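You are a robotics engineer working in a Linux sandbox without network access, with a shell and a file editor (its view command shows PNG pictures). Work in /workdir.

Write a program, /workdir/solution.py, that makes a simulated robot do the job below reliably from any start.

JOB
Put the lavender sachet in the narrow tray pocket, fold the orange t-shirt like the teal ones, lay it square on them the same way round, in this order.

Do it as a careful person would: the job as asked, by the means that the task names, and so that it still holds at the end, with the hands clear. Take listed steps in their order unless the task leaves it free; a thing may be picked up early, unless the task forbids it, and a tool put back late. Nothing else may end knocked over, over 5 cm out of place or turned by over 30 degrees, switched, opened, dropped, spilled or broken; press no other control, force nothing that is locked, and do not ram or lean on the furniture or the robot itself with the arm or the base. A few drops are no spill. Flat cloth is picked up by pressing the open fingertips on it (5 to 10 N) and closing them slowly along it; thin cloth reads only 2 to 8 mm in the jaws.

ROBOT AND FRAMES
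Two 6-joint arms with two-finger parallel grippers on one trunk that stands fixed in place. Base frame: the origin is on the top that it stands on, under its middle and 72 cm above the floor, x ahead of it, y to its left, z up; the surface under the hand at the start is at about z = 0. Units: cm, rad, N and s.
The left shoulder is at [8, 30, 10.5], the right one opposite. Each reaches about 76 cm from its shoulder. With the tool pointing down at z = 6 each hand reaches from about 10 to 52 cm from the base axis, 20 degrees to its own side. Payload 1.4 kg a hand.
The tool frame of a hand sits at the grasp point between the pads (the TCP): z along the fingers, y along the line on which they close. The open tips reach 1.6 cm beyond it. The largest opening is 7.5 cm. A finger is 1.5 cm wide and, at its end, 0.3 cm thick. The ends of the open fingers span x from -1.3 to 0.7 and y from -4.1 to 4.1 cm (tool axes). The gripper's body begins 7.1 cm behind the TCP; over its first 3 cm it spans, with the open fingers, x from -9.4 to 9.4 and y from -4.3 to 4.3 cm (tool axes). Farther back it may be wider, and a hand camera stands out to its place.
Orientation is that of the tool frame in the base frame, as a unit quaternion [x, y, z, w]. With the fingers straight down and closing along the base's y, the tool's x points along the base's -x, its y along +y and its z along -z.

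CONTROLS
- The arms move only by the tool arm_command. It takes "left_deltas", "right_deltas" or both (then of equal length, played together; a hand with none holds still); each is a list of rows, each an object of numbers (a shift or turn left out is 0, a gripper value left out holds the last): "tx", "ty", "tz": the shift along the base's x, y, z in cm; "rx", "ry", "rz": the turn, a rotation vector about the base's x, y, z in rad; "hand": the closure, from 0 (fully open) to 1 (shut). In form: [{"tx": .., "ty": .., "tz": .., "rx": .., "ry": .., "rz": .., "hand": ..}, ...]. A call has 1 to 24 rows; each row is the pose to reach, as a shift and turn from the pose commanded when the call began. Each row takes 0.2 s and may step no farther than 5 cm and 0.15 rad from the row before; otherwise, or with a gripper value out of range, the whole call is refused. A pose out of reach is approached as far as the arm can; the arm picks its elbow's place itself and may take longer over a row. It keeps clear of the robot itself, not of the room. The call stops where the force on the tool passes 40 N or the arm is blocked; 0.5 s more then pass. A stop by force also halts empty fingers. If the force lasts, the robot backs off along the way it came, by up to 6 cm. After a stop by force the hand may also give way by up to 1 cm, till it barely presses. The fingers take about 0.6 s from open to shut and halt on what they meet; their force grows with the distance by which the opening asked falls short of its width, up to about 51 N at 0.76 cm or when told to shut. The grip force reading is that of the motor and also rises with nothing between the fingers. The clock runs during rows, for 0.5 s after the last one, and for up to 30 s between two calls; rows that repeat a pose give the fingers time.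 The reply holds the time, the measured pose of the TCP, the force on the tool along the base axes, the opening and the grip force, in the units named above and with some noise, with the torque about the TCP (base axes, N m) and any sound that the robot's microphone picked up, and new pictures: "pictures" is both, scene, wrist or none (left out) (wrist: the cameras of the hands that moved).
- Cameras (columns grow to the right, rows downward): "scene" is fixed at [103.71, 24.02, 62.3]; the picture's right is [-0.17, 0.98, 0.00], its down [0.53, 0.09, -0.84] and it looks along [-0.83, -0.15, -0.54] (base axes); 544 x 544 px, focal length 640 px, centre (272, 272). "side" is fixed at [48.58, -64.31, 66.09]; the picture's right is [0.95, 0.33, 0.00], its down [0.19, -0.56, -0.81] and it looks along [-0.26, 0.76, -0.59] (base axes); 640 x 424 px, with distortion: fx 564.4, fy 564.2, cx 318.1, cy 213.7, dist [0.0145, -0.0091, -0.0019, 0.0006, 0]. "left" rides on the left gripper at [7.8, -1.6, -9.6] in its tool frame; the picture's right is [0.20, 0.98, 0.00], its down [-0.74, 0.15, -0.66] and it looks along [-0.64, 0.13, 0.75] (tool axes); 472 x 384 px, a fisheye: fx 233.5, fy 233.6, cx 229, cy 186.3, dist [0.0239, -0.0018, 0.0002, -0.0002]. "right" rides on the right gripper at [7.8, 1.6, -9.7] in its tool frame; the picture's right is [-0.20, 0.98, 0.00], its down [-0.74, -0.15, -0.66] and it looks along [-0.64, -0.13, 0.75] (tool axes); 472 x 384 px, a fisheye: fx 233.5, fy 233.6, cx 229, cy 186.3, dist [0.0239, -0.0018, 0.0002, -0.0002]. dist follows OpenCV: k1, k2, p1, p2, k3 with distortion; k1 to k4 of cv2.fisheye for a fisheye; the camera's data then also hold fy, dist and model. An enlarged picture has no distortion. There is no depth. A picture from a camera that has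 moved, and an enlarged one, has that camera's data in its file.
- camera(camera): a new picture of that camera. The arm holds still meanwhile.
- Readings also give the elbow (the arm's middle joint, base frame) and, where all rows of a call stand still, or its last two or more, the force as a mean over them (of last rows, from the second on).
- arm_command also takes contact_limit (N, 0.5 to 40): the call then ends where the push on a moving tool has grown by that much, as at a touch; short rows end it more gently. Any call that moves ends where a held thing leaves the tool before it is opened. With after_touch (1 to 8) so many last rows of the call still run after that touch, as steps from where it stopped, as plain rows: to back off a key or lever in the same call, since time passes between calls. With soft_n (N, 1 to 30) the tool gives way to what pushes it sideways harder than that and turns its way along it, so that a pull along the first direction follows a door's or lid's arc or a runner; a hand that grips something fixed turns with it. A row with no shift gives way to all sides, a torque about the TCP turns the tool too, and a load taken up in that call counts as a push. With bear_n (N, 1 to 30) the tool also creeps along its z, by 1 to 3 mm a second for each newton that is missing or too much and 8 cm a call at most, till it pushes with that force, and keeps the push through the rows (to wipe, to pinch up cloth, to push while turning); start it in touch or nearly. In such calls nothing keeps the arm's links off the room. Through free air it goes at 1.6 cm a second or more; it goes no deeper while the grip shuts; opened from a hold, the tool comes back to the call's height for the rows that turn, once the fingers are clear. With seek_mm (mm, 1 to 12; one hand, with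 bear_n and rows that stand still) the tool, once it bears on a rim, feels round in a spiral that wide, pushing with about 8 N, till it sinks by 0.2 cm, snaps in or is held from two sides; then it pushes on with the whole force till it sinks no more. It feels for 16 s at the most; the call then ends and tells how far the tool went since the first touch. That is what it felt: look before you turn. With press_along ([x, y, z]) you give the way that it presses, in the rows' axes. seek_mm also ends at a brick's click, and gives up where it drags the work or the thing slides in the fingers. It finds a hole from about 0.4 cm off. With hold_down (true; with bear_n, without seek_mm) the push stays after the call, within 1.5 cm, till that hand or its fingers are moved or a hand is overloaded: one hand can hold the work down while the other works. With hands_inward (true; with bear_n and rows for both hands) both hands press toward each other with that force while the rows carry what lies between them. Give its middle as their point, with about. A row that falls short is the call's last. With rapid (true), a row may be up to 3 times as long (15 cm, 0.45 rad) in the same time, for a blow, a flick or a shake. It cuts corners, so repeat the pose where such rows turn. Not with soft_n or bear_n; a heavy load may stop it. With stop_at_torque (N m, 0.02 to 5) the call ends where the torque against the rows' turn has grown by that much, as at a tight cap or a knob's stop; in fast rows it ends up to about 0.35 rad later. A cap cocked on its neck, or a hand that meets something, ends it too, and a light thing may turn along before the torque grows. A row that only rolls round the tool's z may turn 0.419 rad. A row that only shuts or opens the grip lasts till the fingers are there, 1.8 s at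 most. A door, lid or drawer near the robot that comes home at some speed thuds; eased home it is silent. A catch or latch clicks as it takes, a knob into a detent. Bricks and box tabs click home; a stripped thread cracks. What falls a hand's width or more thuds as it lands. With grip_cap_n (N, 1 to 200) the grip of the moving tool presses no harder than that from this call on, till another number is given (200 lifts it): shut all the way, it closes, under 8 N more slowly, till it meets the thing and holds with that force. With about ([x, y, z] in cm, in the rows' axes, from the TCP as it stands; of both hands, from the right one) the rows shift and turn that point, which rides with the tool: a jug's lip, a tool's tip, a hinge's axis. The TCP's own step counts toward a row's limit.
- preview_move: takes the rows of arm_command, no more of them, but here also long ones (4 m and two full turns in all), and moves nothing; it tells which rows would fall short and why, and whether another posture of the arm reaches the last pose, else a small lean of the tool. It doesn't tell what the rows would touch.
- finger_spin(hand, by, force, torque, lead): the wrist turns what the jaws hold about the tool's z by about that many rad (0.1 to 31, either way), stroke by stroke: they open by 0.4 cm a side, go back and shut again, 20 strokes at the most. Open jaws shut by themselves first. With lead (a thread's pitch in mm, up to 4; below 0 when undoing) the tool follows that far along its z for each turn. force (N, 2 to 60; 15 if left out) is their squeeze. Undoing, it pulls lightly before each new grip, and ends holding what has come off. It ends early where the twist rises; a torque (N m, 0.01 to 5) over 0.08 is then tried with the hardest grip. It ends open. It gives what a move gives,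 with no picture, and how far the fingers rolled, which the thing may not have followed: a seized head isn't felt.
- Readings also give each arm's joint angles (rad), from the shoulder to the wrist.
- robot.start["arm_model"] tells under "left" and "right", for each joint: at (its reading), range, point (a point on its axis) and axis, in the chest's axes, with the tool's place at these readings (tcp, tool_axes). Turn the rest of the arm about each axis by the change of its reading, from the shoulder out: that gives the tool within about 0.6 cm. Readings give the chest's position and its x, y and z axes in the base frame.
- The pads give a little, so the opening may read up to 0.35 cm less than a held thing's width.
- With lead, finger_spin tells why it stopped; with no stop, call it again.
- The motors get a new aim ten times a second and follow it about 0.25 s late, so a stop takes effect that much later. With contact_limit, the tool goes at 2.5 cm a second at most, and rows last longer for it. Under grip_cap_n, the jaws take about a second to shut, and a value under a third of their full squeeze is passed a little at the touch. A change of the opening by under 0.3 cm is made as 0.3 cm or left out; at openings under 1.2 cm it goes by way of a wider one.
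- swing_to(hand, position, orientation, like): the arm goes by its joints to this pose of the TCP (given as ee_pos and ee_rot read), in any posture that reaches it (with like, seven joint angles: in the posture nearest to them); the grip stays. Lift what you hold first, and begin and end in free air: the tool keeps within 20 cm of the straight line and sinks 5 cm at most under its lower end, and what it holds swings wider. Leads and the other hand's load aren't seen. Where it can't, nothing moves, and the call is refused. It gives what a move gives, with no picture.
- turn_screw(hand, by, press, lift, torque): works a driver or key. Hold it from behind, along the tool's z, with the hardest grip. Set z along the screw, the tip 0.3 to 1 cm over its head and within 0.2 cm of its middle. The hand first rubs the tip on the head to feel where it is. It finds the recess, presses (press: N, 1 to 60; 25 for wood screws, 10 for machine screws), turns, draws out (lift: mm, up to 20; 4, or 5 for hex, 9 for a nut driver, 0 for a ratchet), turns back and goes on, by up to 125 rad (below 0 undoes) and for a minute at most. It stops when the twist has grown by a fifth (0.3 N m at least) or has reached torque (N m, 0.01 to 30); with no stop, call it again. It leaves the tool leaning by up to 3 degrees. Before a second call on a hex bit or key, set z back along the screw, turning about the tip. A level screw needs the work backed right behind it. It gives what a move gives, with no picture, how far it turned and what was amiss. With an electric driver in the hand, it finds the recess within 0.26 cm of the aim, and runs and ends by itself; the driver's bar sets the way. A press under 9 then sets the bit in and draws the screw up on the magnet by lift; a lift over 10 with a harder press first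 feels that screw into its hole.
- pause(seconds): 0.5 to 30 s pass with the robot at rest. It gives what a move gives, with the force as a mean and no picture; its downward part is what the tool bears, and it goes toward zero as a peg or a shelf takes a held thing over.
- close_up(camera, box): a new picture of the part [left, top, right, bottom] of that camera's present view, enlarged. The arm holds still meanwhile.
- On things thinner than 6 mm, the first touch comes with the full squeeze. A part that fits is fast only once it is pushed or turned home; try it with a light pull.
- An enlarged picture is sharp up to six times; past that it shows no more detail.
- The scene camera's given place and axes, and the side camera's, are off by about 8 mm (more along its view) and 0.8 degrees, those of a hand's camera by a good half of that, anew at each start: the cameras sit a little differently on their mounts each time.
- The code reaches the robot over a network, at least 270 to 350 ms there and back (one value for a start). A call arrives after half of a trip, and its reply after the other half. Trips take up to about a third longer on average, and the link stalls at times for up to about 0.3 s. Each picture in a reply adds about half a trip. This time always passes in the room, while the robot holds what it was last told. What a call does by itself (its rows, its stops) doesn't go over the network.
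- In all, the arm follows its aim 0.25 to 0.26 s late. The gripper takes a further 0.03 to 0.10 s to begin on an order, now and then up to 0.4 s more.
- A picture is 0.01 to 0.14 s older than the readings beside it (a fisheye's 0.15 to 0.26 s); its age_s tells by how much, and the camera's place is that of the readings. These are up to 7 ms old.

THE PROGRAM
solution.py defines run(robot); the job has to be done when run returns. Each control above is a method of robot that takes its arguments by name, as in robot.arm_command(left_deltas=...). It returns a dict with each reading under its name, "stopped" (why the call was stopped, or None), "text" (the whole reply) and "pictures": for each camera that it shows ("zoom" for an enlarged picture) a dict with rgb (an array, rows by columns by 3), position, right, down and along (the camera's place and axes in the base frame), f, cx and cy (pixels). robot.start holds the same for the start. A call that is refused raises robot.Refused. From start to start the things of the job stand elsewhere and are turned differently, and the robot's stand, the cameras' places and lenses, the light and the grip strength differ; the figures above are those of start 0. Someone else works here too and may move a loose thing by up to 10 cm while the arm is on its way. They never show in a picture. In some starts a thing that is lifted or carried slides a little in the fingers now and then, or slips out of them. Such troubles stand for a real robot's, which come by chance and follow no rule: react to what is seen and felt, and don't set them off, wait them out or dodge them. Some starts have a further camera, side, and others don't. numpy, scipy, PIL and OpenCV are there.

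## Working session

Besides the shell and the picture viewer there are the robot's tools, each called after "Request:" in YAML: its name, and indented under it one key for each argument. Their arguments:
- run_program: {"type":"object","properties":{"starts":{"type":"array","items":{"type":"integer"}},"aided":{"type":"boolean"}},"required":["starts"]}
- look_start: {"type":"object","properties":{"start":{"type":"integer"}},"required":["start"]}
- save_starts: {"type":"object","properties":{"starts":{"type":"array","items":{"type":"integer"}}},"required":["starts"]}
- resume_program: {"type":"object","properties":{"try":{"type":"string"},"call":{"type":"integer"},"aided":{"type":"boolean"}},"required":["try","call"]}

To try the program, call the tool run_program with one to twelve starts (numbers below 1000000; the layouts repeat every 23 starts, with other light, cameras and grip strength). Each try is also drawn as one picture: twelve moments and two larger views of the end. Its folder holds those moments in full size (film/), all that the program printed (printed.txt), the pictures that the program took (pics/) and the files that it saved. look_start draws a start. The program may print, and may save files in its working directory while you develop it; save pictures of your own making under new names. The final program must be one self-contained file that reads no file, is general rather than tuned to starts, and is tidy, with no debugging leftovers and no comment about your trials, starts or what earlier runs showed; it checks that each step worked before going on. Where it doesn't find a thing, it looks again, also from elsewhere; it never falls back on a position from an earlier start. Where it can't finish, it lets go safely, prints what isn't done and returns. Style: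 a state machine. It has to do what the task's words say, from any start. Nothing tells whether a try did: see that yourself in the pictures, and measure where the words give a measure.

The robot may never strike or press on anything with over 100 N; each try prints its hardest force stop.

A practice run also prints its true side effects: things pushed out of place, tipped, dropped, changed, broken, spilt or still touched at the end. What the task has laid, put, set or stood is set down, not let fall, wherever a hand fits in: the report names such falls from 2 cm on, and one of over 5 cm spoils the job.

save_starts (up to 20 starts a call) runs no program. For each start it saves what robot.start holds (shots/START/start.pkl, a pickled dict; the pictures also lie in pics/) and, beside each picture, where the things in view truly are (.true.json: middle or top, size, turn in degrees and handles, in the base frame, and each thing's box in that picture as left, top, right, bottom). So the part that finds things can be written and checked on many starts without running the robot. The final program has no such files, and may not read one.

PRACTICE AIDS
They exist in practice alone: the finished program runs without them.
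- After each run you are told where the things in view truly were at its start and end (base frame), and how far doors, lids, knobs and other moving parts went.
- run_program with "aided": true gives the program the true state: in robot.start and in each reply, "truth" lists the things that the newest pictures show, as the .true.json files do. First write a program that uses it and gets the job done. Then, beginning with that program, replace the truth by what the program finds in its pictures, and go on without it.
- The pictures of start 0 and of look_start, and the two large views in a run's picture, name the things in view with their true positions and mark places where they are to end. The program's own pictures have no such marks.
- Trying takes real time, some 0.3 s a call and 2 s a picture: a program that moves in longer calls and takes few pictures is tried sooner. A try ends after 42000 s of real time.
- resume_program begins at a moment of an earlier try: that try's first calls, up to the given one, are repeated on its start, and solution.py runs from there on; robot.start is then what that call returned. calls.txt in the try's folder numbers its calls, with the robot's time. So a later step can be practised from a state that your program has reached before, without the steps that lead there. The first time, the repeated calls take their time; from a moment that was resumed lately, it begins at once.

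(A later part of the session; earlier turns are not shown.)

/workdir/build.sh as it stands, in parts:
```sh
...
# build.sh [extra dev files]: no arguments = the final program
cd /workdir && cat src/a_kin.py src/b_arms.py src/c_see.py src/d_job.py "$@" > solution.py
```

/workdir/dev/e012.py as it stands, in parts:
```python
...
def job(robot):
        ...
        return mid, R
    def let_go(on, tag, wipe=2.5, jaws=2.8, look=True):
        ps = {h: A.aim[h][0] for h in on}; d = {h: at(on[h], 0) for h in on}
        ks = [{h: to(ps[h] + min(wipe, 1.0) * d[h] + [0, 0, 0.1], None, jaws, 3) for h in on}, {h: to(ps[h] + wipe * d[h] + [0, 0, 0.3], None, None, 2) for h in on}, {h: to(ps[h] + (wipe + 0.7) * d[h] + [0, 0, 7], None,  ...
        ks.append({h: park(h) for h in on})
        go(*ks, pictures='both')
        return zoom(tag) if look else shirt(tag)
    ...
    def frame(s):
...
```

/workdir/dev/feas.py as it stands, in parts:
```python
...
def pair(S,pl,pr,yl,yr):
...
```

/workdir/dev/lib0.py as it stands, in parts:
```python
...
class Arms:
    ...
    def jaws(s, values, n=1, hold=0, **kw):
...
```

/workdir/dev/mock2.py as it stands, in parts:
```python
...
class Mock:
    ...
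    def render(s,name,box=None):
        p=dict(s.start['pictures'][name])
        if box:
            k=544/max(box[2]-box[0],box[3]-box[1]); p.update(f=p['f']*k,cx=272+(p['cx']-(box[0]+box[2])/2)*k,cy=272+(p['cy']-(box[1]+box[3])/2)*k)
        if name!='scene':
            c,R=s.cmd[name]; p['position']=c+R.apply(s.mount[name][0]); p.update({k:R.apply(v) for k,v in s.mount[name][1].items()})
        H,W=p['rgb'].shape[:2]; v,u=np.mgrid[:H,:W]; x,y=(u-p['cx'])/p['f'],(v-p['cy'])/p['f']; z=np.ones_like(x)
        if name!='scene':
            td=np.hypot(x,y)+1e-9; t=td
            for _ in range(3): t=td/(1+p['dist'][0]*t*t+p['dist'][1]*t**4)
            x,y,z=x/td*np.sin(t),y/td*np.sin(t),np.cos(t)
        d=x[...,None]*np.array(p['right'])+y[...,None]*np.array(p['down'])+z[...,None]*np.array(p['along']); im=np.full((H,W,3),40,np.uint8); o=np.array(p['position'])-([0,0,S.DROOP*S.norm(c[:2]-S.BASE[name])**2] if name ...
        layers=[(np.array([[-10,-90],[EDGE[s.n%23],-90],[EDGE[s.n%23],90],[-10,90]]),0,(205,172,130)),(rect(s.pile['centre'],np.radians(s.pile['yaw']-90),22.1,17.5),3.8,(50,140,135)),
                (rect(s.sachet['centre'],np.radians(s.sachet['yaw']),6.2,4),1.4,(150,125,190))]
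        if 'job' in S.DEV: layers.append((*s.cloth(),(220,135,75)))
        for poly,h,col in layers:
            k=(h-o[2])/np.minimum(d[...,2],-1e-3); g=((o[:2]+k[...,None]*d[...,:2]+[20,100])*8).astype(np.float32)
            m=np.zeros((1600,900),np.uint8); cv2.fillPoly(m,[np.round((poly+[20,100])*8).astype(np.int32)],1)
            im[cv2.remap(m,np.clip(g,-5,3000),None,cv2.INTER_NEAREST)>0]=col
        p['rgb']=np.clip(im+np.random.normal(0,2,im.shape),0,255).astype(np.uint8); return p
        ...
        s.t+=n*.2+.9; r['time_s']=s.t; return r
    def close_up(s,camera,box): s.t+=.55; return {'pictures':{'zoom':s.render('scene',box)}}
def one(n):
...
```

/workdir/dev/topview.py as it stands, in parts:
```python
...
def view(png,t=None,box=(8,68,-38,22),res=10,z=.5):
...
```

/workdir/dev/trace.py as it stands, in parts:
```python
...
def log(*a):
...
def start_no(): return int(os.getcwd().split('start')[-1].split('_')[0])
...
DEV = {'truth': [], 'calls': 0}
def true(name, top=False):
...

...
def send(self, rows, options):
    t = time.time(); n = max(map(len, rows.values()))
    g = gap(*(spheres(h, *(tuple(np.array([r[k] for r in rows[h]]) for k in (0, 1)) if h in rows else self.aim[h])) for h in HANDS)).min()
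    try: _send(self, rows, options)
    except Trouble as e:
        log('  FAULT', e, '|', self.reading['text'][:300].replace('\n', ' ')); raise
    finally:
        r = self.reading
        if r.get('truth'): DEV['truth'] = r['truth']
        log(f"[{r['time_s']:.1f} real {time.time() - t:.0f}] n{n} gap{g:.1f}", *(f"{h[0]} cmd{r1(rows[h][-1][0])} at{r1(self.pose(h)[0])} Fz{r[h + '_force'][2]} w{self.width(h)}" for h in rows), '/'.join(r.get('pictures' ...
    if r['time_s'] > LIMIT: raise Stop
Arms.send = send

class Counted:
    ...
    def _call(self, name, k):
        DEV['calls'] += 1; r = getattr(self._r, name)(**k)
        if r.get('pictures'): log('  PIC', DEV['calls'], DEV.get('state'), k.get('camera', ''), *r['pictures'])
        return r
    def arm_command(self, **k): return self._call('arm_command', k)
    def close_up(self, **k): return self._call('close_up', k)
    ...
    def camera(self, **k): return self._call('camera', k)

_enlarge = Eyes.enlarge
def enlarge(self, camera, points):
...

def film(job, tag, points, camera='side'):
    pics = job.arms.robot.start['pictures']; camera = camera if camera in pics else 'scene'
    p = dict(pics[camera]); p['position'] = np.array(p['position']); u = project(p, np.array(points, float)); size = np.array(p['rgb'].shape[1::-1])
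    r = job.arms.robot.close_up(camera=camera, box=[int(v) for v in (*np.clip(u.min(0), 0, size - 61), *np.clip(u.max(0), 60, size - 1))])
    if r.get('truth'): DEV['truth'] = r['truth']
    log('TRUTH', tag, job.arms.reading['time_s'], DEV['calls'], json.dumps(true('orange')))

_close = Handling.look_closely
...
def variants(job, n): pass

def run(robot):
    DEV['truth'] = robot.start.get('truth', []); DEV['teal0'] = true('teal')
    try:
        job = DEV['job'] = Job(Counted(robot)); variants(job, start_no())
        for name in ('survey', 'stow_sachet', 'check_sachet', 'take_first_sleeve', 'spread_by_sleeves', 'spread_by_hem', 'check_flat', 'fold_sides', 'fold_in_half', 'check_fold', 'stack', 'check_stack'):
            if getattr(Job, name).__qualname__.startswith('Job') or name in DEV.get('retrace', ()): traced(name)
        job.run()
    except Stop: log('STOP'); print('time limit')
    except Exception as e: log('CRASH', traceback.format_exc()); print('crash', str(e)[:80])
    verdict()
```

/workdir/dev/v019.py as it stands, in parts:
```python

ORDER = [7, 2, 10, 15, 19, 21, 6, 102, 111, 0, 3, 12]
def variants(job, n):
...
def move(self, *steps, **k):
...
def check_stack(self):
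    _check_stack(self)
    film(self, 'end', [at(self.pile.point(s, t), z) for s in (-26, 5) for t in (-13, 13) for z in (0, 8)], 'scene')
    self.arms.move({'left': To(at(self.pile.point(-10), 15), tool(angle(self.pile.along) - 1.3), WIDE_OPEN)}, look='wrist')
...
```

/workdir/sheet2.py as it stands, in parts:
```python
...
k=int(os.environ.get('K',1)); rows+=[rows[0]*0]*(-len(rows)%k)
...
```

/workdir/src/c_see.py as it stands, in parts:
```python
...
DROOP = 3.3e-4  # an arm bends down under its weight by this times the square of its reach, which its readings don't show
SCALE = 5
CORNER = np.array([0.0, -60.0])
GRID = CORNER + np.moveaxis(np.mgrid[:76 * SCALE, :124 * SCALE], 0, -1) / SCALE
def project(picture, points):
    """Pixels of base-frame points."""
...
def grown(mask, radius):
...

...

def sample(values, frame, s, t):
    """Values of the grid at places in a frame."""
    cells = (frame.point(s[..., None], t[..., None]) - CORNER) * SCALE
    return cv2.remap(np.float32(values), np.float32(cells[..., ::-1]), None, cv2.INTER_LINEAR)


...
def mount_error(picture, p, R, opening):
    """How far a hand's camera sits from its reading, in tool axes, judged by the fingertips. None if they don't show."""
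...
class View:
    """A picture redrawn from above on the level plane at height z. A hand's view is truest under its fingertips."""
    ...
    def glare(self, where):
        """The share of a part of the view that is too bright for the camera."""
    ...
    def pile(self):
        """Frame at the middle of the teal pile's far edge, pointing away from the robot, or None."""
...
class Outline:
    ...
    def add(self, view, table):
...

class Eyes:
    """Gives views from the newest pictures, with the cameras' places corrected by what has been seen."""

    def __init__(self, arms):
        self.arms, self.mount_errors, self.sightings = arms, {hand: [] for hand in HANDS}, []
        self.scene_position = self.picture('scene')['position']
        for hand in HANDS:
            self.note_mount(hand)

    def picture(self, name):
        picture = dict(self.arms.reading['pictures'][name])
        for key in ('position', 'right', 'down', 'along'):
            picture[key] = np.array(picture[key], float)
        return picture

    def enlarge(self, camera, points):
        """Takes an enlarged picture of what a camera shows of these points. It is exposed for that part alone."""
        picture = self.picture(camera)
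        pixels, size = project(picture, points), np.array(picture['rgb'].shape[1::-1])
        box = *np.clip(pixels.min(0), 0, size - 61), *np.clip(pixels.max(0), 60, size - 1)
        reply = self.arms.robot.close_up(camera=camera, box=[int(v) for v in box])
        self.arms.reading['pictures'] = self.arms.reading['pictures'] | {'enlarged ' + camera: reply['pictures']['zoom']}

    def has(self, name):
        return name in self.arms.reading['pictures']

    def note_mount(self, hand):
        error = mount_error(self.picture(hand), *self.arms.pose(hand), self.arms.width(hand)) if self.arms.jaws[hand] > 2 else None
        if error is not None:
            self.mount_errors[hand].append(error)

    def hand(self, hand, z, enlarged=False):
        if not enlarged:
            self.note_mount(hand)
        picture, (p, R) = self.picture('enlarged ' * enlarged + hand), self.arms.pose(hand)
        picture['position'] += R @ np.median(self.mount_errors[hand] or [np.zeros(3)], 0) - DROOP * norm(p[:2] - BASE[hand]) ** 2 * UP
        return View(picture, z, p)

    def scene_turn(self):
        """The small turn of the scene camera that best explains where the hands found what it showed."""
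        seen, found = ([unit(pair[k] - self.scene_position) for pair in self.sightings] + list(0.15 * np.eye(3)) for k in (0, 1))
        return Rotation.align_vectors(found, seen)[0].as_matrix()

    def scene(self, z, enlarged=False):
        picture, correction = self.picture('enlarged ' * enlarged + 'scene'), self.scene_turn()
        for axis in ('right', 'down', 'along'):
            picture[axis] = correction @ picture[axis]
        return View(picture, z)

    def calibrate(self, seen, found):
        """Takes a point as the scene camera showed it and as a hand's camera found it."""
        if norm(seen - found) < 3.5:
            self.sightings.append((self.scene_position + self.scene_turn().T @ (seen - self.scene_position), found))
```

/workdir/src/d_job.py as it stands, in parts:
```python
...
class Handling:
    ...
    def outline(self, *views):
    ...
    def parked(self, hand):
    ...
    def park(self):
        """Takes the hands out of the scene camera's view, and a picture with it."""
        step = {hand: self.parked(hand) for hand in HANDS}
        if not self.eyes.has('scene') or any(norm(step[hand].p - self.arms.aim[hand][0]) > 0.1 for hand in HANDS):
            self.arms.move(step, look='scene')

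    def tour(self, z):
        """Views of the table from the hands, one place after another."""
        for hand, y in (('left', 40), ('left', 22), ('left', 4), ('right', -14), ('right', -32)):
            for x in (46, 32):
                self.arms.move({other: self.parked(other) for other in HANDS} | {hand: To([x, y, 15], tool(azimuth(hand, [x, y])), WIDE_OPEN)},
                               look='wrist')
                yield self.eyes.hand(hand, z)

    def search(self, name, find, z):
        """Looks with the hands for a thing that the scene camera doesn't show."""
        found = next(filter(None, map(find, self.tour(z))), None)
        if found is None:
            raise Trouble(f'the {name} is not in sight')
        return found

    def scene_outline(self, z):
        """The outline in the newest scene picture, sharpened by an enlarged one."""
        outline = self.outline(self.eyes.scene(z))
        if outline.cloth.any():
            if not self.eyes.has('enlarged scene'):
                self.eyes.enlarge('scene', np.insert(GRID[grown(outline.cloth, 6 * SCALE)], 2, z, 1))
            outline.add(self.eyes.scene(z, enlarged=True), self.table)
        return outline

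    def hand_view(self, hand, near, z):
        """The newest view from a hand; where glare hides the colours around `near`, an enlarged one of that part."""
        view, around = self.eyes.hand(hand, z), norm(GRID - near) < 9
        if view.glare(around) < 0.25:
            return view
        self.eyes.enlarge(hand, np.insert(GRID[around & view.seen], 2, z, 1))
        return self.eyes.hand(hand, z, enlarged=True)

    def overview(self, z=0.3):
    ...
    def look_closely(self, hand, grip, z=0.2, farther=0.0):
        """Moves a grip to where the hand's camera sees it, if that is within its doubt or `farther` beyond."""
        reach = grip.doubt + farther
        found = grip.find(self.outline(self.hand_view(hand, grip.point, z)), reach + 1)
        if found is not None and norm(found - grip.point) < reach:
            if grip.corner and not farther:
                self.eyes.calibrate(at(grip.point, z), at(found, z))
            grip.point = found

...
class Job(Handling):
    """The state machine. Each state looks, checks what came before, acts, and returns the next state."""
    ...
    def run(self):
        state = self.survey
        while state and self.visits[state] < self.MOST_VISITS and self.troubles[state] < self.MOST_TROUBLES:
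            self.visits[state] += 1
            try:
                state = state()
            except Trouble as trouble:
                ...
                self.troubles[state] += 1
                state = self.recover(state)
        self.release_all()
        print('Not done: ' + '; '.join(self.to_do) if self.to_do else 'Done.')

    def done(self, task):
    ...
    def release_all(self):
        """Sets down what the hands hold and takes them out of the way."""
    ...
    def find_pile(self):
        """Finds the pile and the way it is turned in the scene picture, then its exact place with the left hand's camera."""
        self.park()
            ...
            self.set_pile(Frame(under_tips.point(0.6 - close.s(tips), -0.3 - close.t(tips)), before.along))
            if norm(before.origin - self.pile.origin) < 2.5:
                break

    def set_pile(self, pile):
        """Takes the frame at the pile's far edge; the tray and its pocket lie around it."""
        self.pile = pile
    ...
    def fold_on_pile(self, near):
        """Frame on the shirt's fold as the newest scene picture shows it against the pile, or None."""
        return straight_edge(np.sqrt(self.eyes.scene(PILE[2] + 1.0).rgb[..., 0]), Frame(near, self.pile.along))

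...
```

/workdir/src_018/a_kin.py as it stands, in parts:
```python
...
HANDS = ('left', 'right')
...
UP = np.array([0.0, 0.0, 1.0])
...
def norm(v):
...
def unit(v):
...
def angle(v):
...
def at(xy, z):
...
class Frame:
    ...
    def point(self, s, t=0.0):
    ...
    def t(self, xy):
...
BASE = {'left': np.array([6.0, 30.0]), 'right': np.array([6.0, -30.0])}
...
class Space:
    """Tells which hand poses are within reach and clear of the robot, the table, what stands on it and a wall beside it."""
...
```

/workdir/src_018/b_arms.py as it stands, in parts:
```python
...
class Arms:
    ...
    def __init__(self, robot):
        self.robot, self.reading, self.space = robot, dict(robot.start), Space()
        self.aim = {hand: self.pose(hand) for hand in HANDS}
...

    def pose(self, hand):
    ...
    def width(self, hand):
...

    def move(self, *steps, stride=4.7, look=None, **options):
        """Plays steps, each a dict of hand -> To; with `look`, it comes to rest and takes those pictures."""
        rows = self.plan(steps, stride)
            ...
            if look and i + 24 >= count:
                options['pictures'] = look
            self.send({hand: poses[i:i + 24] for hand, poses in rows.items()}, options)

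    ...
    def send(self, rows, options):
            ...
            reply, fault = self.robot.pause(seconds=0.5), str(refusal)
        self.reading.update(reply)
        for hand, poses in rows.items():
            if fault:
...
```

View /tmp/a.png

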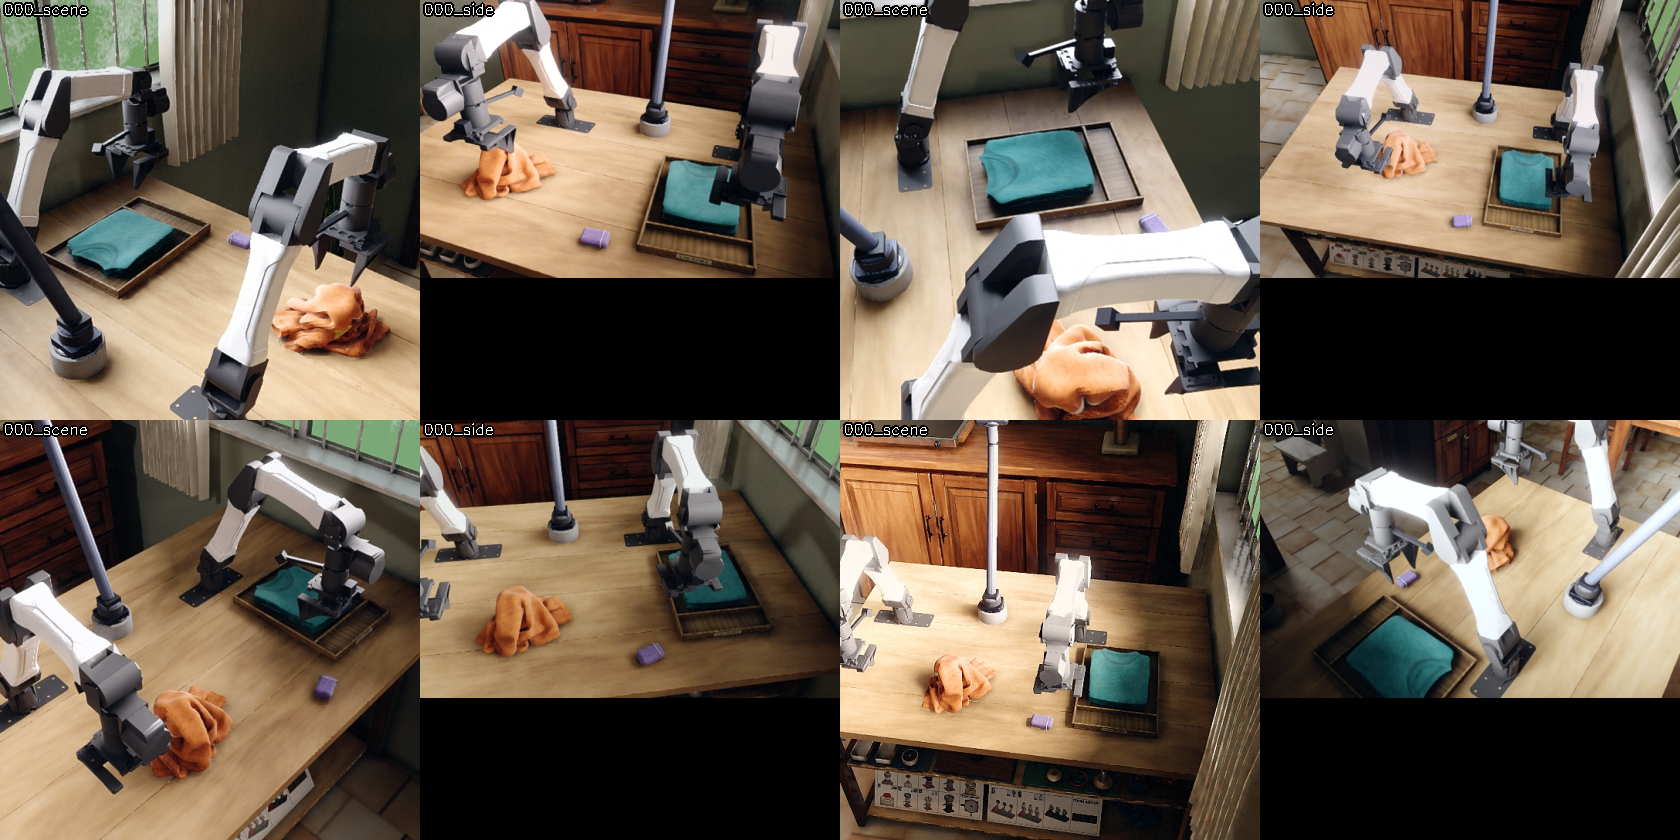

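```bash
cd /workdir; python - <<'E'
import re
p='src/c_see.py'; s=open(p).read()
a=s.index('class Eyes:')
s=s[:a]+'''class Eyes:
    """Gives views from the newest pictures, with the cameras' places corrected by what has been seen."""

    def __init__(self, arms):
        self.arms, self.mount_errors, self.sightings = arms, {hand: [] for hand in HANDS}, []
        # Seen from the side or from behind, the arms hide the work, so the other fixed camera may be the better one.
        askew = {name: abs(angle(-self.picture(name)['along'])) + handicap
                 for name, handicap in (('scene', 0.0), ('side', 0.5)) if name in arms.reading['pictures']}
        self.fixed = min(askew, key=askew.get)
        self.fixed_position = self.picture(self.fixed)['position']
        for hand in HANDS:
            self.note_mount(hand)

    def picture(self, camera, points=None):
        """A camera's picture since the last move; with points, an enlarged one of them, exposed for that part alone."""
        robot, pictures, key = self.arms.robot, self.arms.reading['pictures'], camera if points is None else (camera, 'enlarged')
        if key not in pictures and points is None:
            pictures[key] = robot.camera(camera=camera)['pictures'][camera]
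        elif key not in pictures:
            whole = self.picture(camera)
            pixels, size = project(whole, points), np.array(whole['rgb'].shape[1::-1])
            box = *np.clip(pixels.min(0), 0, size - 61), *np.clip(pixels.max(0), 60, size - 1)
            pictures[key] = robot.close_up(camera=camera, box=[int(v) for v in box])['pictures']['zoom']
        return pictures[key] | {name: np.array(pictures[key][name], float) for name in ('position', 'right', 'down', 'along')}

    def forget(self):
        self.arms.reading['pictures'] = {}

    def note_mount(self, hand):
        error = mount_error(self.picture(hand), *self.arms.pose(hand), self.arms.width(hand)) if self.arms.jaws[hand] > 2 else None
        if error is not None:
            self.mount_errors[hand].append(error)

    def hand(self, hand, z, part=None):
        """The view from a hand, or an enlarged one of the part of the table that `part` masks."""
        if part is None:
            self.note_mount(hand)
        picture, (p, R) = self.picture(hand, cells(part, z)), self.arms.pose(hand)
        picture['position'] += R @ np.median(self.mount_errors[hand] or [np.zeros(3)], 0) - DROOP * norm(p[:2] - BASE[hand]) ** 2 * UP
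        return View(picture, z, p)

    def scene_turn(self):
        """The small turn of the fixed camera that best explains where the hands found what it showed."""
        seen, found = ([unit(pair[k] - self.fixed_position) for pair in self.sightings] + list(0.15 * np.eye(3)) for k in (0, 1))
        return Rotation.align_vectors(found, seen)[0].as_matrix()

    def scene(self, z, part=None):
        """The view from the fixed camera, or an enlarged one of the part of the table that `part` masks."""
        correction = self.scene_turn()
        points = None if part is None else self.fixed_position + (cells(part, z) - self.fixed_position) @ correction
        picture = self.picture(self.fixed, points)
        return View(picture | {axis: correction @ picture[axis] for axis in ('right', 'down', 'along')}, z)

    def calibrate(self, seen, found):
        """Takes a point as the fixed camera showed it and as a hand's camera found it."""
        if norm(seen - found) < (4.0 if self.sightings else 7.0):
            self.sightings.append((self.fixed_position + self.scene_turn().T @ (seen - self.fixed_position), found))
'''
s=s.replace('''def sample(values, frame, s, t):
    """Values of the grid at places in a frame."""
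    cells = (frame.point(s[..., None], t[..., None]) - CORNER) * SCALE
    return cv2.remap(np.float32(values), np.float32(cells[..., ::-1]), None, cv2.INTER_LINEAR)
''','''def cells(mask, z):
    """The base-frame points of a mask's cells at height z; None for no mask."""
    return None if mask is None else np.insert(GRID[mask], 2, z, 1)


def sample(values, frame, s, t):
    """Values of the grid at places in a frame."""
    indices = (frame.point(s[..., None], t[..., None]) - CORNER) * SCALE
    return cv2.remap(np.float32(values), np.float32(indices[..., ::-1]), None, cv2.INTER_LINEAR)
''')
open(p,'w').write(s)

p='src/b_arms.py'; s=open(p).read()
s=s.replace('''    def move(self, *steps, stride=4.7, look=None, **options):
        """Plays steps, each a dict of hand -> To; with `look`, it comes to rest and takes those pictures."""''','''    def move(self, *steps, stride=4.7, look=False, **options):
        """Plays steps, each a dict of hand -> To; with `look`, the hands come to rest and take pictures."""''')
s=s.replace("options['pictures'] = look","options['pictures'] = 'wrist'")
s=s.replace("        self.reading.update(reply)\n","        self.reading.update(reply, pictures=dict(reply.get('pictures') or {}))\n")
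s=s.replace("self.robot, self.reading, self.space = robot, dict(robot.start), Space()","self.robot, self.reading, self.space = robot, dict(robot.start, pictures=dict(robot.start['pictures'])), Space()")
open(p,'w').write(s)

p='src/d_job.py'; s=open(p).read()
s=s.replace(", look='scene'","").replace("look='wrist'","look=True")
s=s.replace('''        """Takes the hands out of the scene camera's view, and a picture with it."""
        step = {hand: self.parked(hand) for hand in HANDS}
        if not self.eyes.has('scene') or any(norm(step[hand].p - self.arms.aim[hand][0]) > 0.1 for hand in HANDS):''','''        """Takes the hands out of the fixed camera's view of the work."""
        step = {hand: self.parked(hand) for hand in HANDS}
        if any(norm(step[hand].p - self.arms.aim[hand][0]) > 0.1 for hand in HANDS):''')
s=s.replace('''            if not self.eyes.has('enlarged scene'):
                self.eyes.enlarge('scene', np.insert(GRID[grown(outline.cloth, 6 * SCALE)], 2, z, 1))
            outline.add(self.eyes.scene(z, enlarged=True), self.table)''','''            outline.add(self.eyes.scene(z, grown(outline.cloth, 6 * SCALE)), self.table)''')
s=s.replace('''        if view.glare(around) < 0.25:
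            return view
        self.eyes.enlarge(hand, np.insert(GRID[around & view.seen], 2, z, 1))
        return self.eyes.hand(hand, z, enlarged=True)
''','''        return view if view.glare(around) < 0.25 else self.eyes.hand(hand, z, around & view.seen)
''')
s=s.replace("if grip.corner and not farther:","if grip.corner and reach <= 4:")
s=s.replace('''        self.release_all()
        return {self.spread_by_sleeves''','''        self.release_all()
        self.eyes.forget()
        return {self.spread_by_sleeves''')
s=s.replace('''            if norm(before.origin - self.pile.origin) < 2.5:
                break
''','''            if norm(before.origin - self.pile.origin) < 2.5:
                break
        if seen:
            self.eyes.calibrate(at(seen.point(-1.5), 3.8), at(self.pile.origin, 3.8))
''')
s=s.replace("that the scene camera doesn't show","that the fixed camera doesn't show").replace("The outline in the newest scene picture","The outline in the fixed camera's picture").replace("in the scene picture, then","with the fixed camera, then").replace("as the newest scene picture shows it","as the fixed camera shows it")
open(p,'w').write(s)

p='dev/trace.py'; s=open(p).read()
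a=s.index('_enlarge = Eyes.enlarge'); b=s.index('def film(')
s=s[:a]+s[b:]
s=s.replace('''        if r.get('pictures'): log('  PIC', DEV['calls'], DEV.get('state'), k.get('camera', ''), *r['pictures'])
''','''        if r.get('truth'): DEV['truth'] = r['truth']
        if r.get('pictures'):
            log('  PIC', DEV['calls'], DEV.get('tag') or DEV.get('state'), k.get('camera', '-'), *r['pictures'])
            if name == 'close_up' and k['camera'] not in HANDS and true('orange'): log('TRUTH', DEV.get('tag') or DEV.get('state'), DEV['job'].arms.reading['time_s'], DEV['calls'], json.dumps(true('orange')))
''')
s=s.replace('''    r = job.arms.robot.close_up(camera=camera, box=[int(v) for v in (*np.clip(u.min(0), 0, size - 61), *np.clip(u.max(0), 60, size - 1))])
    if r.get('truth'): DEV['truth'] = r['truth']
    log('TRUTH', tag, job.arms.reading['time_s'], DEV['calls'], json.dumps(true('orange')))
''','''    DEV['tag'] = tag; job.arms.robot.close_up(camera=camera, box=[int(v) for v in (*np.clip(u.min(0), 0, size - 61), *np.clip(u.max(0), 60, size - 1))]); DEV['tag'] = None
''')
s=s.replace("job = DEV['job'] = Job(Counted(robot)); variants(job, start_no())","job = DEV['job'] = Job(Counted(robot)); variants(job, start_no()); log('CAMERA', job.eyes.fixed)")
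open(p,'w').write(s)
p='dev/v019.py'; s=open(p).read()
s=s.replace("look='wrist'","look=True").replace("for z in (0, 8)], 'scene')","for z in (0, 8)], self.eyes.fixed)")
s=s.replace("ORDER = [7, 2, 10, 15, 19, 21, 6, 102, 111, 0, 3, 12]","ORDER = [7, 2, 10, 15, 19, 21, 6, 114, 111, 147, 3, 127]")
open(p,'w').write(s)
p='dev/mock2.py'; s=open(p).read()
s=s.replace("if name!='scene':","if name in S.HANDS:").replace("if name!='scene' else 0","if name in S.HANDS else 0")
s=s.replace("k=544/max(box[2]-box[0],box[3]-box[1]); p.update(f=p['f']*k,cx=272+(p['cx']-(box[0]+box[2])/2)*k,cy=272+(p['cy']-(box[1]+box[3])/2)*k)",
 "H,W=p['rgb'].shape[:2]; k=min(W/(box[2]-box[0]),H/(box[3]-box[1])); p.update(f=p['f']*k,cx=W/2+(p['cx']-(box[0]+box[2])/2)*k,cy=H/2+(p['cy']-(box[1]+box[3])/2)*k)")
s=s.replace("return {'pictures':{'zoom':s.render('scene',box)}}","return {'pictures':{'zoom':s.render(camera,box)}}\n    def camera(s,camera): s.t+=.55; return {'pictures':{camera:s.render(camera)}}")
open(p,'w').write(s)
E
grep -n "look=" src/d_job.py | wc -l; ./build.sh dev/trace.py dev/v019.py; OMP_NUM_THREADS=1 python dev/mock2.py 7 2 10 15 19 21 6 114 111 147 3 127 130 24 115; cat dev/vt2.py sheet2.py; cat fin.py pk.py
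```

```text
8
7 sim 210 cpu 11 piled {} Done.
2 sim 208 cpu 11 piled {} Done.
10 sim 210 cpu 10 piled {} Done.
15 sim 216 cpu 9 piled {} Done.
19 sim 210 cpu 10 piled {} Done.
21 sim 211 cpu 10 piled {} Done.
6 sim 211 cpu 11 piled {} Done.
114 sim 208 cpu 10 piled {} Done.
111 sim 211 cpu 11 piled {} Done.
147 sim 212 cpu 10 piled {} Done.
3 sim 210 cpu 10 piled {} Done.
127 sim 210 cpu 9 piled {} Done.
130 sim 216 cpu 9 piled {} Done.
24 sim 209 cpu 10 piled {} Done.
115 sim 209 cpu 11 piled {} Done.
"""helpers for offline vision tests (src version)"""
import sys,glob,json,re,time,pickle,os
for f in ('a_kin','b_arms','c_see'): exec(open(f'/workdir/src/{f}.py').read())
EDGE={0:62,1:62,2:62,3:62,4:62,5:67,6:62,7:62,8:62,9:60,10:67,11:62,12:62,13:59,14:62,15:54.5,16:67,17:62,18:59,19:62,20:62,21:62,22:62}
ORDER=[6,7,9,11,13,14,16,17,18,19,21,22]
def things(n): return json.load(open(f'/workdir/shots/{n%23}/pics/000_scene.true.json'))['things']
def thing(n,name): return max((t for t in things(n) if name in t['name']),key=lambda t:t.get('centre',[0,0,0])[2])
def tablemask(n):
    t=thing(n,'laundry tray'); f=Frame(t['centre'][:2],heading(math.radians(t['yaw']-90)))
    return (GRID[...,0]>9)&(GRID[...,0]<EDGE[n%23]-1.5)&(f.t(GRID)<-13)&(f.t(GRID)>-80)
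def pic(f):
    c=json.load(open(f[:-4]+'.json')); c['rgb']=cv2.imread(f)[:,:,::-1].copy()
    for k in('position','right','down','along'): c[k]=np.array(c[k])
    return c
def tip(c,h):
    s=SIDE[h]; C=np.array([[.2*s,.98,0],[-.74,.15*s,-.66],[-.64,.13*s,.75]]); R=np.array([c['right'],c['down'],c['along']]).T@C
    U,_,V=np.linalg.svd(R); R=U@V
    return c['position']+R@[-7.8,1.6*s,11.25],R
_m={}
def handview(n,f,z):
    h='left' if 'left' in os.path.basename(f) else 'right'; c=pic(f); p,R=tip(c,h); d=os.path.dirname(f)
    if (d,h) not in _m:
        c0=pic(f'{d}/000_{h}.png'); e=mount_error(c0,*tip(c0,h),7.5); _m[d,h]=np.zeros(3) if e is None else e
    c['position']=c['position']+R@_m[d,h]; return View(c,z,p)
def draw(v,centre,reach,mask=None,pts=(),text='',size=None,polys=()):
    im=(np.clip(v.rgb,0,1)*255).astype(np.uint8)[:,:,::-1].copy(); im[~v.seen]//=3
    px=lambda p:tuple(int(round(x)) for x in ((np.asarray(p)[:2]-CORNER)*SCALE)[::-1])
    if mask is not None: cv2.drawContours(im,cv2.findContours(mask.astype(np.uint8),cv2.RETR_LIST,cv2.CHAIN_APPROX_NONE)[0],-1,(255,0,0),1)
    for P,col in polys: cv2.polylines(im,[np.array([px(p) for p in P])],True,col,1)
    for p,col in pts:
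        if p is not None: cv2.circle(im,px(p),2,col,-1)
    r=int(reach*SCALE); c=px(centre); im=cv2.copyMakeBorder(im,300,300,300,300,0)[c[1]+300-r:c[1]+300+r,c[0]+300-r:c[0]+300+r][::-1,::-1].copy()
    if size: im=cv2.resize(im,(size,size),interpolation=cv2.INTER_AREA if size<2*r else cv2.INTER_LINEAR)
    cv2.putText(im,text,(2,11),0,.4,(0,0,0),3); cv2.putText(im,text,(2,11),0,.4,(255,255,255),1); return im
def rect(f,size): return [f.point(a*size[0]/2,b*size[1]/2) for a,b in((1,1),(1,-1),(-1,-1),(-1,1))]
def grid(ims,cols,out='/tmp/a.png'):
    ims=list(ims)+[ims[0]*0]*(-len(ims)%cols); cv2.imwrite(out,np.vstack([np.hstack(ims[i:i+cols]) for i in range(0,len(ims),cols)]))
def truths(d): return {l.split()[1]:json.loads(l[l.index('{'):]) for l in open(d+'/log.txt') if l.startswith('TRUTH')}
no=lambda f:int(os.path.basename(f)[:3])
def stages(d):
    """(state tag, truth, scene file, zoom file) for each zoom of a traced run"""
    T=[(l.split()[1],json.loads(l[l.index('{'):])) for l in open(d+'/log.txt') if l.startswith('TRUTH')]
    zs=sorted(glob.glob(d+'/pics/*_zoom.png'))
    return [(tag,t,f"{d}/pics/{no(z)-1:03d}_scene.png",z) for (tag,t),z in zip(T,zs)]
def pictures(d):
    """(state, camera, file) for each picture the program asked for, from the log"""
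    L=open(d+'/log.txt').read().splitlines(); st=None; out=[]
    files={c:[f for f in sorted(glob.glob(d+f'/pics/*_{c}.png')) if no(f)>0] for c in('left','right','scene')}
    for l in L:
        if l.startswith('STATE'): st=l.split()[1]
        m=re.search(r' (scene|left|right|right/left|left/right)$',l) if l.startswith('[') else None
        if m:
            for c in m[1].split('/'):
                if files[c]: out.append((st,c,files[c].pop(0)))
    return out
"""sheet2.py out cell run tags starts... : one row per start; tags = comma list of tag[:index] of the traced zooms"""
import sys,glob,json,os,numpy as np,cv2
out,cell,run,tags=sys.argv[1],int(sys.argv[2]),sys.argv[3],sys.argv[4].split(',')
rows=[]
for n in sys.argv[5:]:
    d=f'runs/{run}_start{n}'; T=[l.split()[1] for l in open(d+'/log.txt') if l.startswith('TRUTH')]; zs=sorted(glob.glob(d+'/pics/*_zoom.png')); ims=[]
    for t in tags:
        name,_,i=t.partition(':'); c=np.zeros((int(cell*.85),cell,3),np.uint8); fs=[z for k,z in zip(T,zs) if k==name]
        try:
            f=fs[int(i or 0)]; im=cv2.imread(f); s=min(cell/im.shape[1],c.shape[0]/im.shape[0]); im=cv2.resize(im,None,fx=s,fy=s,interpolation=cv2.INTER_AREA)[:c.shape[0],:cell]; c[:im.shape[0],:im.shape[1]]=im
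            for col,w in (((0,0,0),3),((255,255,255),1)): cv2.putText(c,n+':'+os.path.basename(f)[:3],(2,12),0,.45,col,w)
        except IndexError: pass
        ims.append(c)
    rows.append(np.hstack(ims))
k=int(os.environ.get('K',1)); rows+=[rows[0]*0]*(-len(rows)%k)
cv2.imwrite(out,np.vstack([np.hstack(rows[i:i+k]) for i in range(0,len(rows),k)]))
"""fin.py run starts... : final scene crop and last wrist picture rectified, with the pile's true outline"""
exec(open('/workdir/dev/vt2.py').read())
run=sys.argv[1]; ims=[]; C=int(os.environ.get('C',310))
for n in map(int,sys.argv[2:]):
    d=f'runs/{run}_start{n}'; L=open(d+'/log.txt').read().splitlines(); E=json.loads([l for l in L if l.startswith('END')][-1][4:])
    t=max((t for t in E if 'teal' in t['name']),key=lambda t:t['centre'][2]); s=[t for t in E if 'orange' in t['name']][0]; f=Frame(t['centre'][:2],heading(math.radians(t['yaw']-90)))
    c=pic(sorted(glob.glob(d+'/pics/*_scene.png'))[-1]); u=project(c,np.array([at(f.point(2),5)]))[0].astype(int)
    im=cv2.copyMakeBorder(c['rgb'][:,:,::-1].copy(),200,200,200,200,0)[u[1]+200-115:u[1]+200+115,u[0]+200-115:u[0]+200+115]; im=cv2.resize(im,(C,C),interpolation=cv2.INTER_CUBIC); ims.append(im)
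    w=sorted(glob.glob(d+'/pics/*_left.png'))[-1]
    ims.append(draw(handview(n,w,6.5),f.origin,17,None,[(s['neck'],(0,0,255))],f'{n}',C,[(rect(f,(22.9,18.9)),(255,255,0)),(np.array(s['corners']),(0,255,0))]))
grid(ims,int(os.environ.get('K',6)))
"""pk.py run starts: packet truth on the table (shirt frame), while held on the pile and at the end (pile frame)"""
exec(open('/workdir/dev/vt2.py').read())
run=sys.argv[1]
R=lambda v:np.round(np.array(v,float),1).tolist()
for n in map(int,sys.argv[2:]):
    d=f'runs/{run}_start{n}'; L=open(d+'/log.txt').read().splitlines(); E=json.loads([l for l in L if l.startswith('END')][-1][4:])
    i=[k for k,l in enumerate(L) if l.startswith('STATE stack')]
    if not i: continue
    i=i[-1]; fr=eval(L[i].split('frame')[1]); S=Frame(fr[:2],heading(math.radians(fr[2])))
    t=max((t for t in E if 'teal' in t['name']),key=lambda t:t['centre'][2]); P=Frame(t['centre'][:2],heading(math.radians(t['yaw']-90)))
    st=stages(d); print('==',n,[l for l in L if 'VARIANT' in l][0],[l.strip() for l in L[i:] if 'extents' in l][:1],[l for l in L if 'PILE err' in l][-1].strip()[:34])
    def show(tag,f,s):
        q=np.array(s['corners']+s['own_corners'][:2]+[s['neck']]); c=np.c_[f.s(q[:,:2]),f.t(q[:,:2]),q[:,2]]; b=c[:4]; o=np.argsort(b[:,0]); nr,fr=b[o[:2]],b[o[2:]]; nr,fr=nr[np.argsort(-nr[:,1])],fr[np.argsort(-fr[:,1])]
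        yaw=math.degrees(math.atan2(fr[1,0]-fr[0,0],fr[0,1]-fr[1,1])); ax=math.degrees(angle(fr.mean(0)-c[6]))
        print(f'  {tag:5s} near',R(nr[:,:2]),'far',R(fr[:,:2]),'hem',R(c[4:6,0]),'neck',R(c[6]),'top',s['top_z'],f'| n2f {fr[:,0].mean()-c[6,0]:.1f} foldyaw {yaw:.0f} axis {ax:.0f}')
    a=[x for x in st if x[0]=='check_fold'][-1]; show('table',S,a[1])
    b=[x for x in st if x[0]=='stack']
    for k in ([0,-1] if len(b)>1 else range(len(b))): show('held',P,b[k][1])
    show('end',P,[t for t in E if 'orange' in t['name']][0])
    W=[l for l in L[i:] if l.startswith('[') and 'l cmd' in l and 'r cmd' in l and 'w0.' in l]
    for l,f in ((W[0],S),(W[-1],P)): print('   hands',[(R([f.s(np.array(eval(p))[:2]),f.t(np.array(eval(p))[:2]),eval(p)[2]]),w) for p,w in re.findall(r'at(\[.*?\]) Fz\S+ (w\S+)',l)],end='')
    print()
```

```bash
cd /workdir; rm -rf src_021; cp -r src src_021
```

```text
(no output)
```

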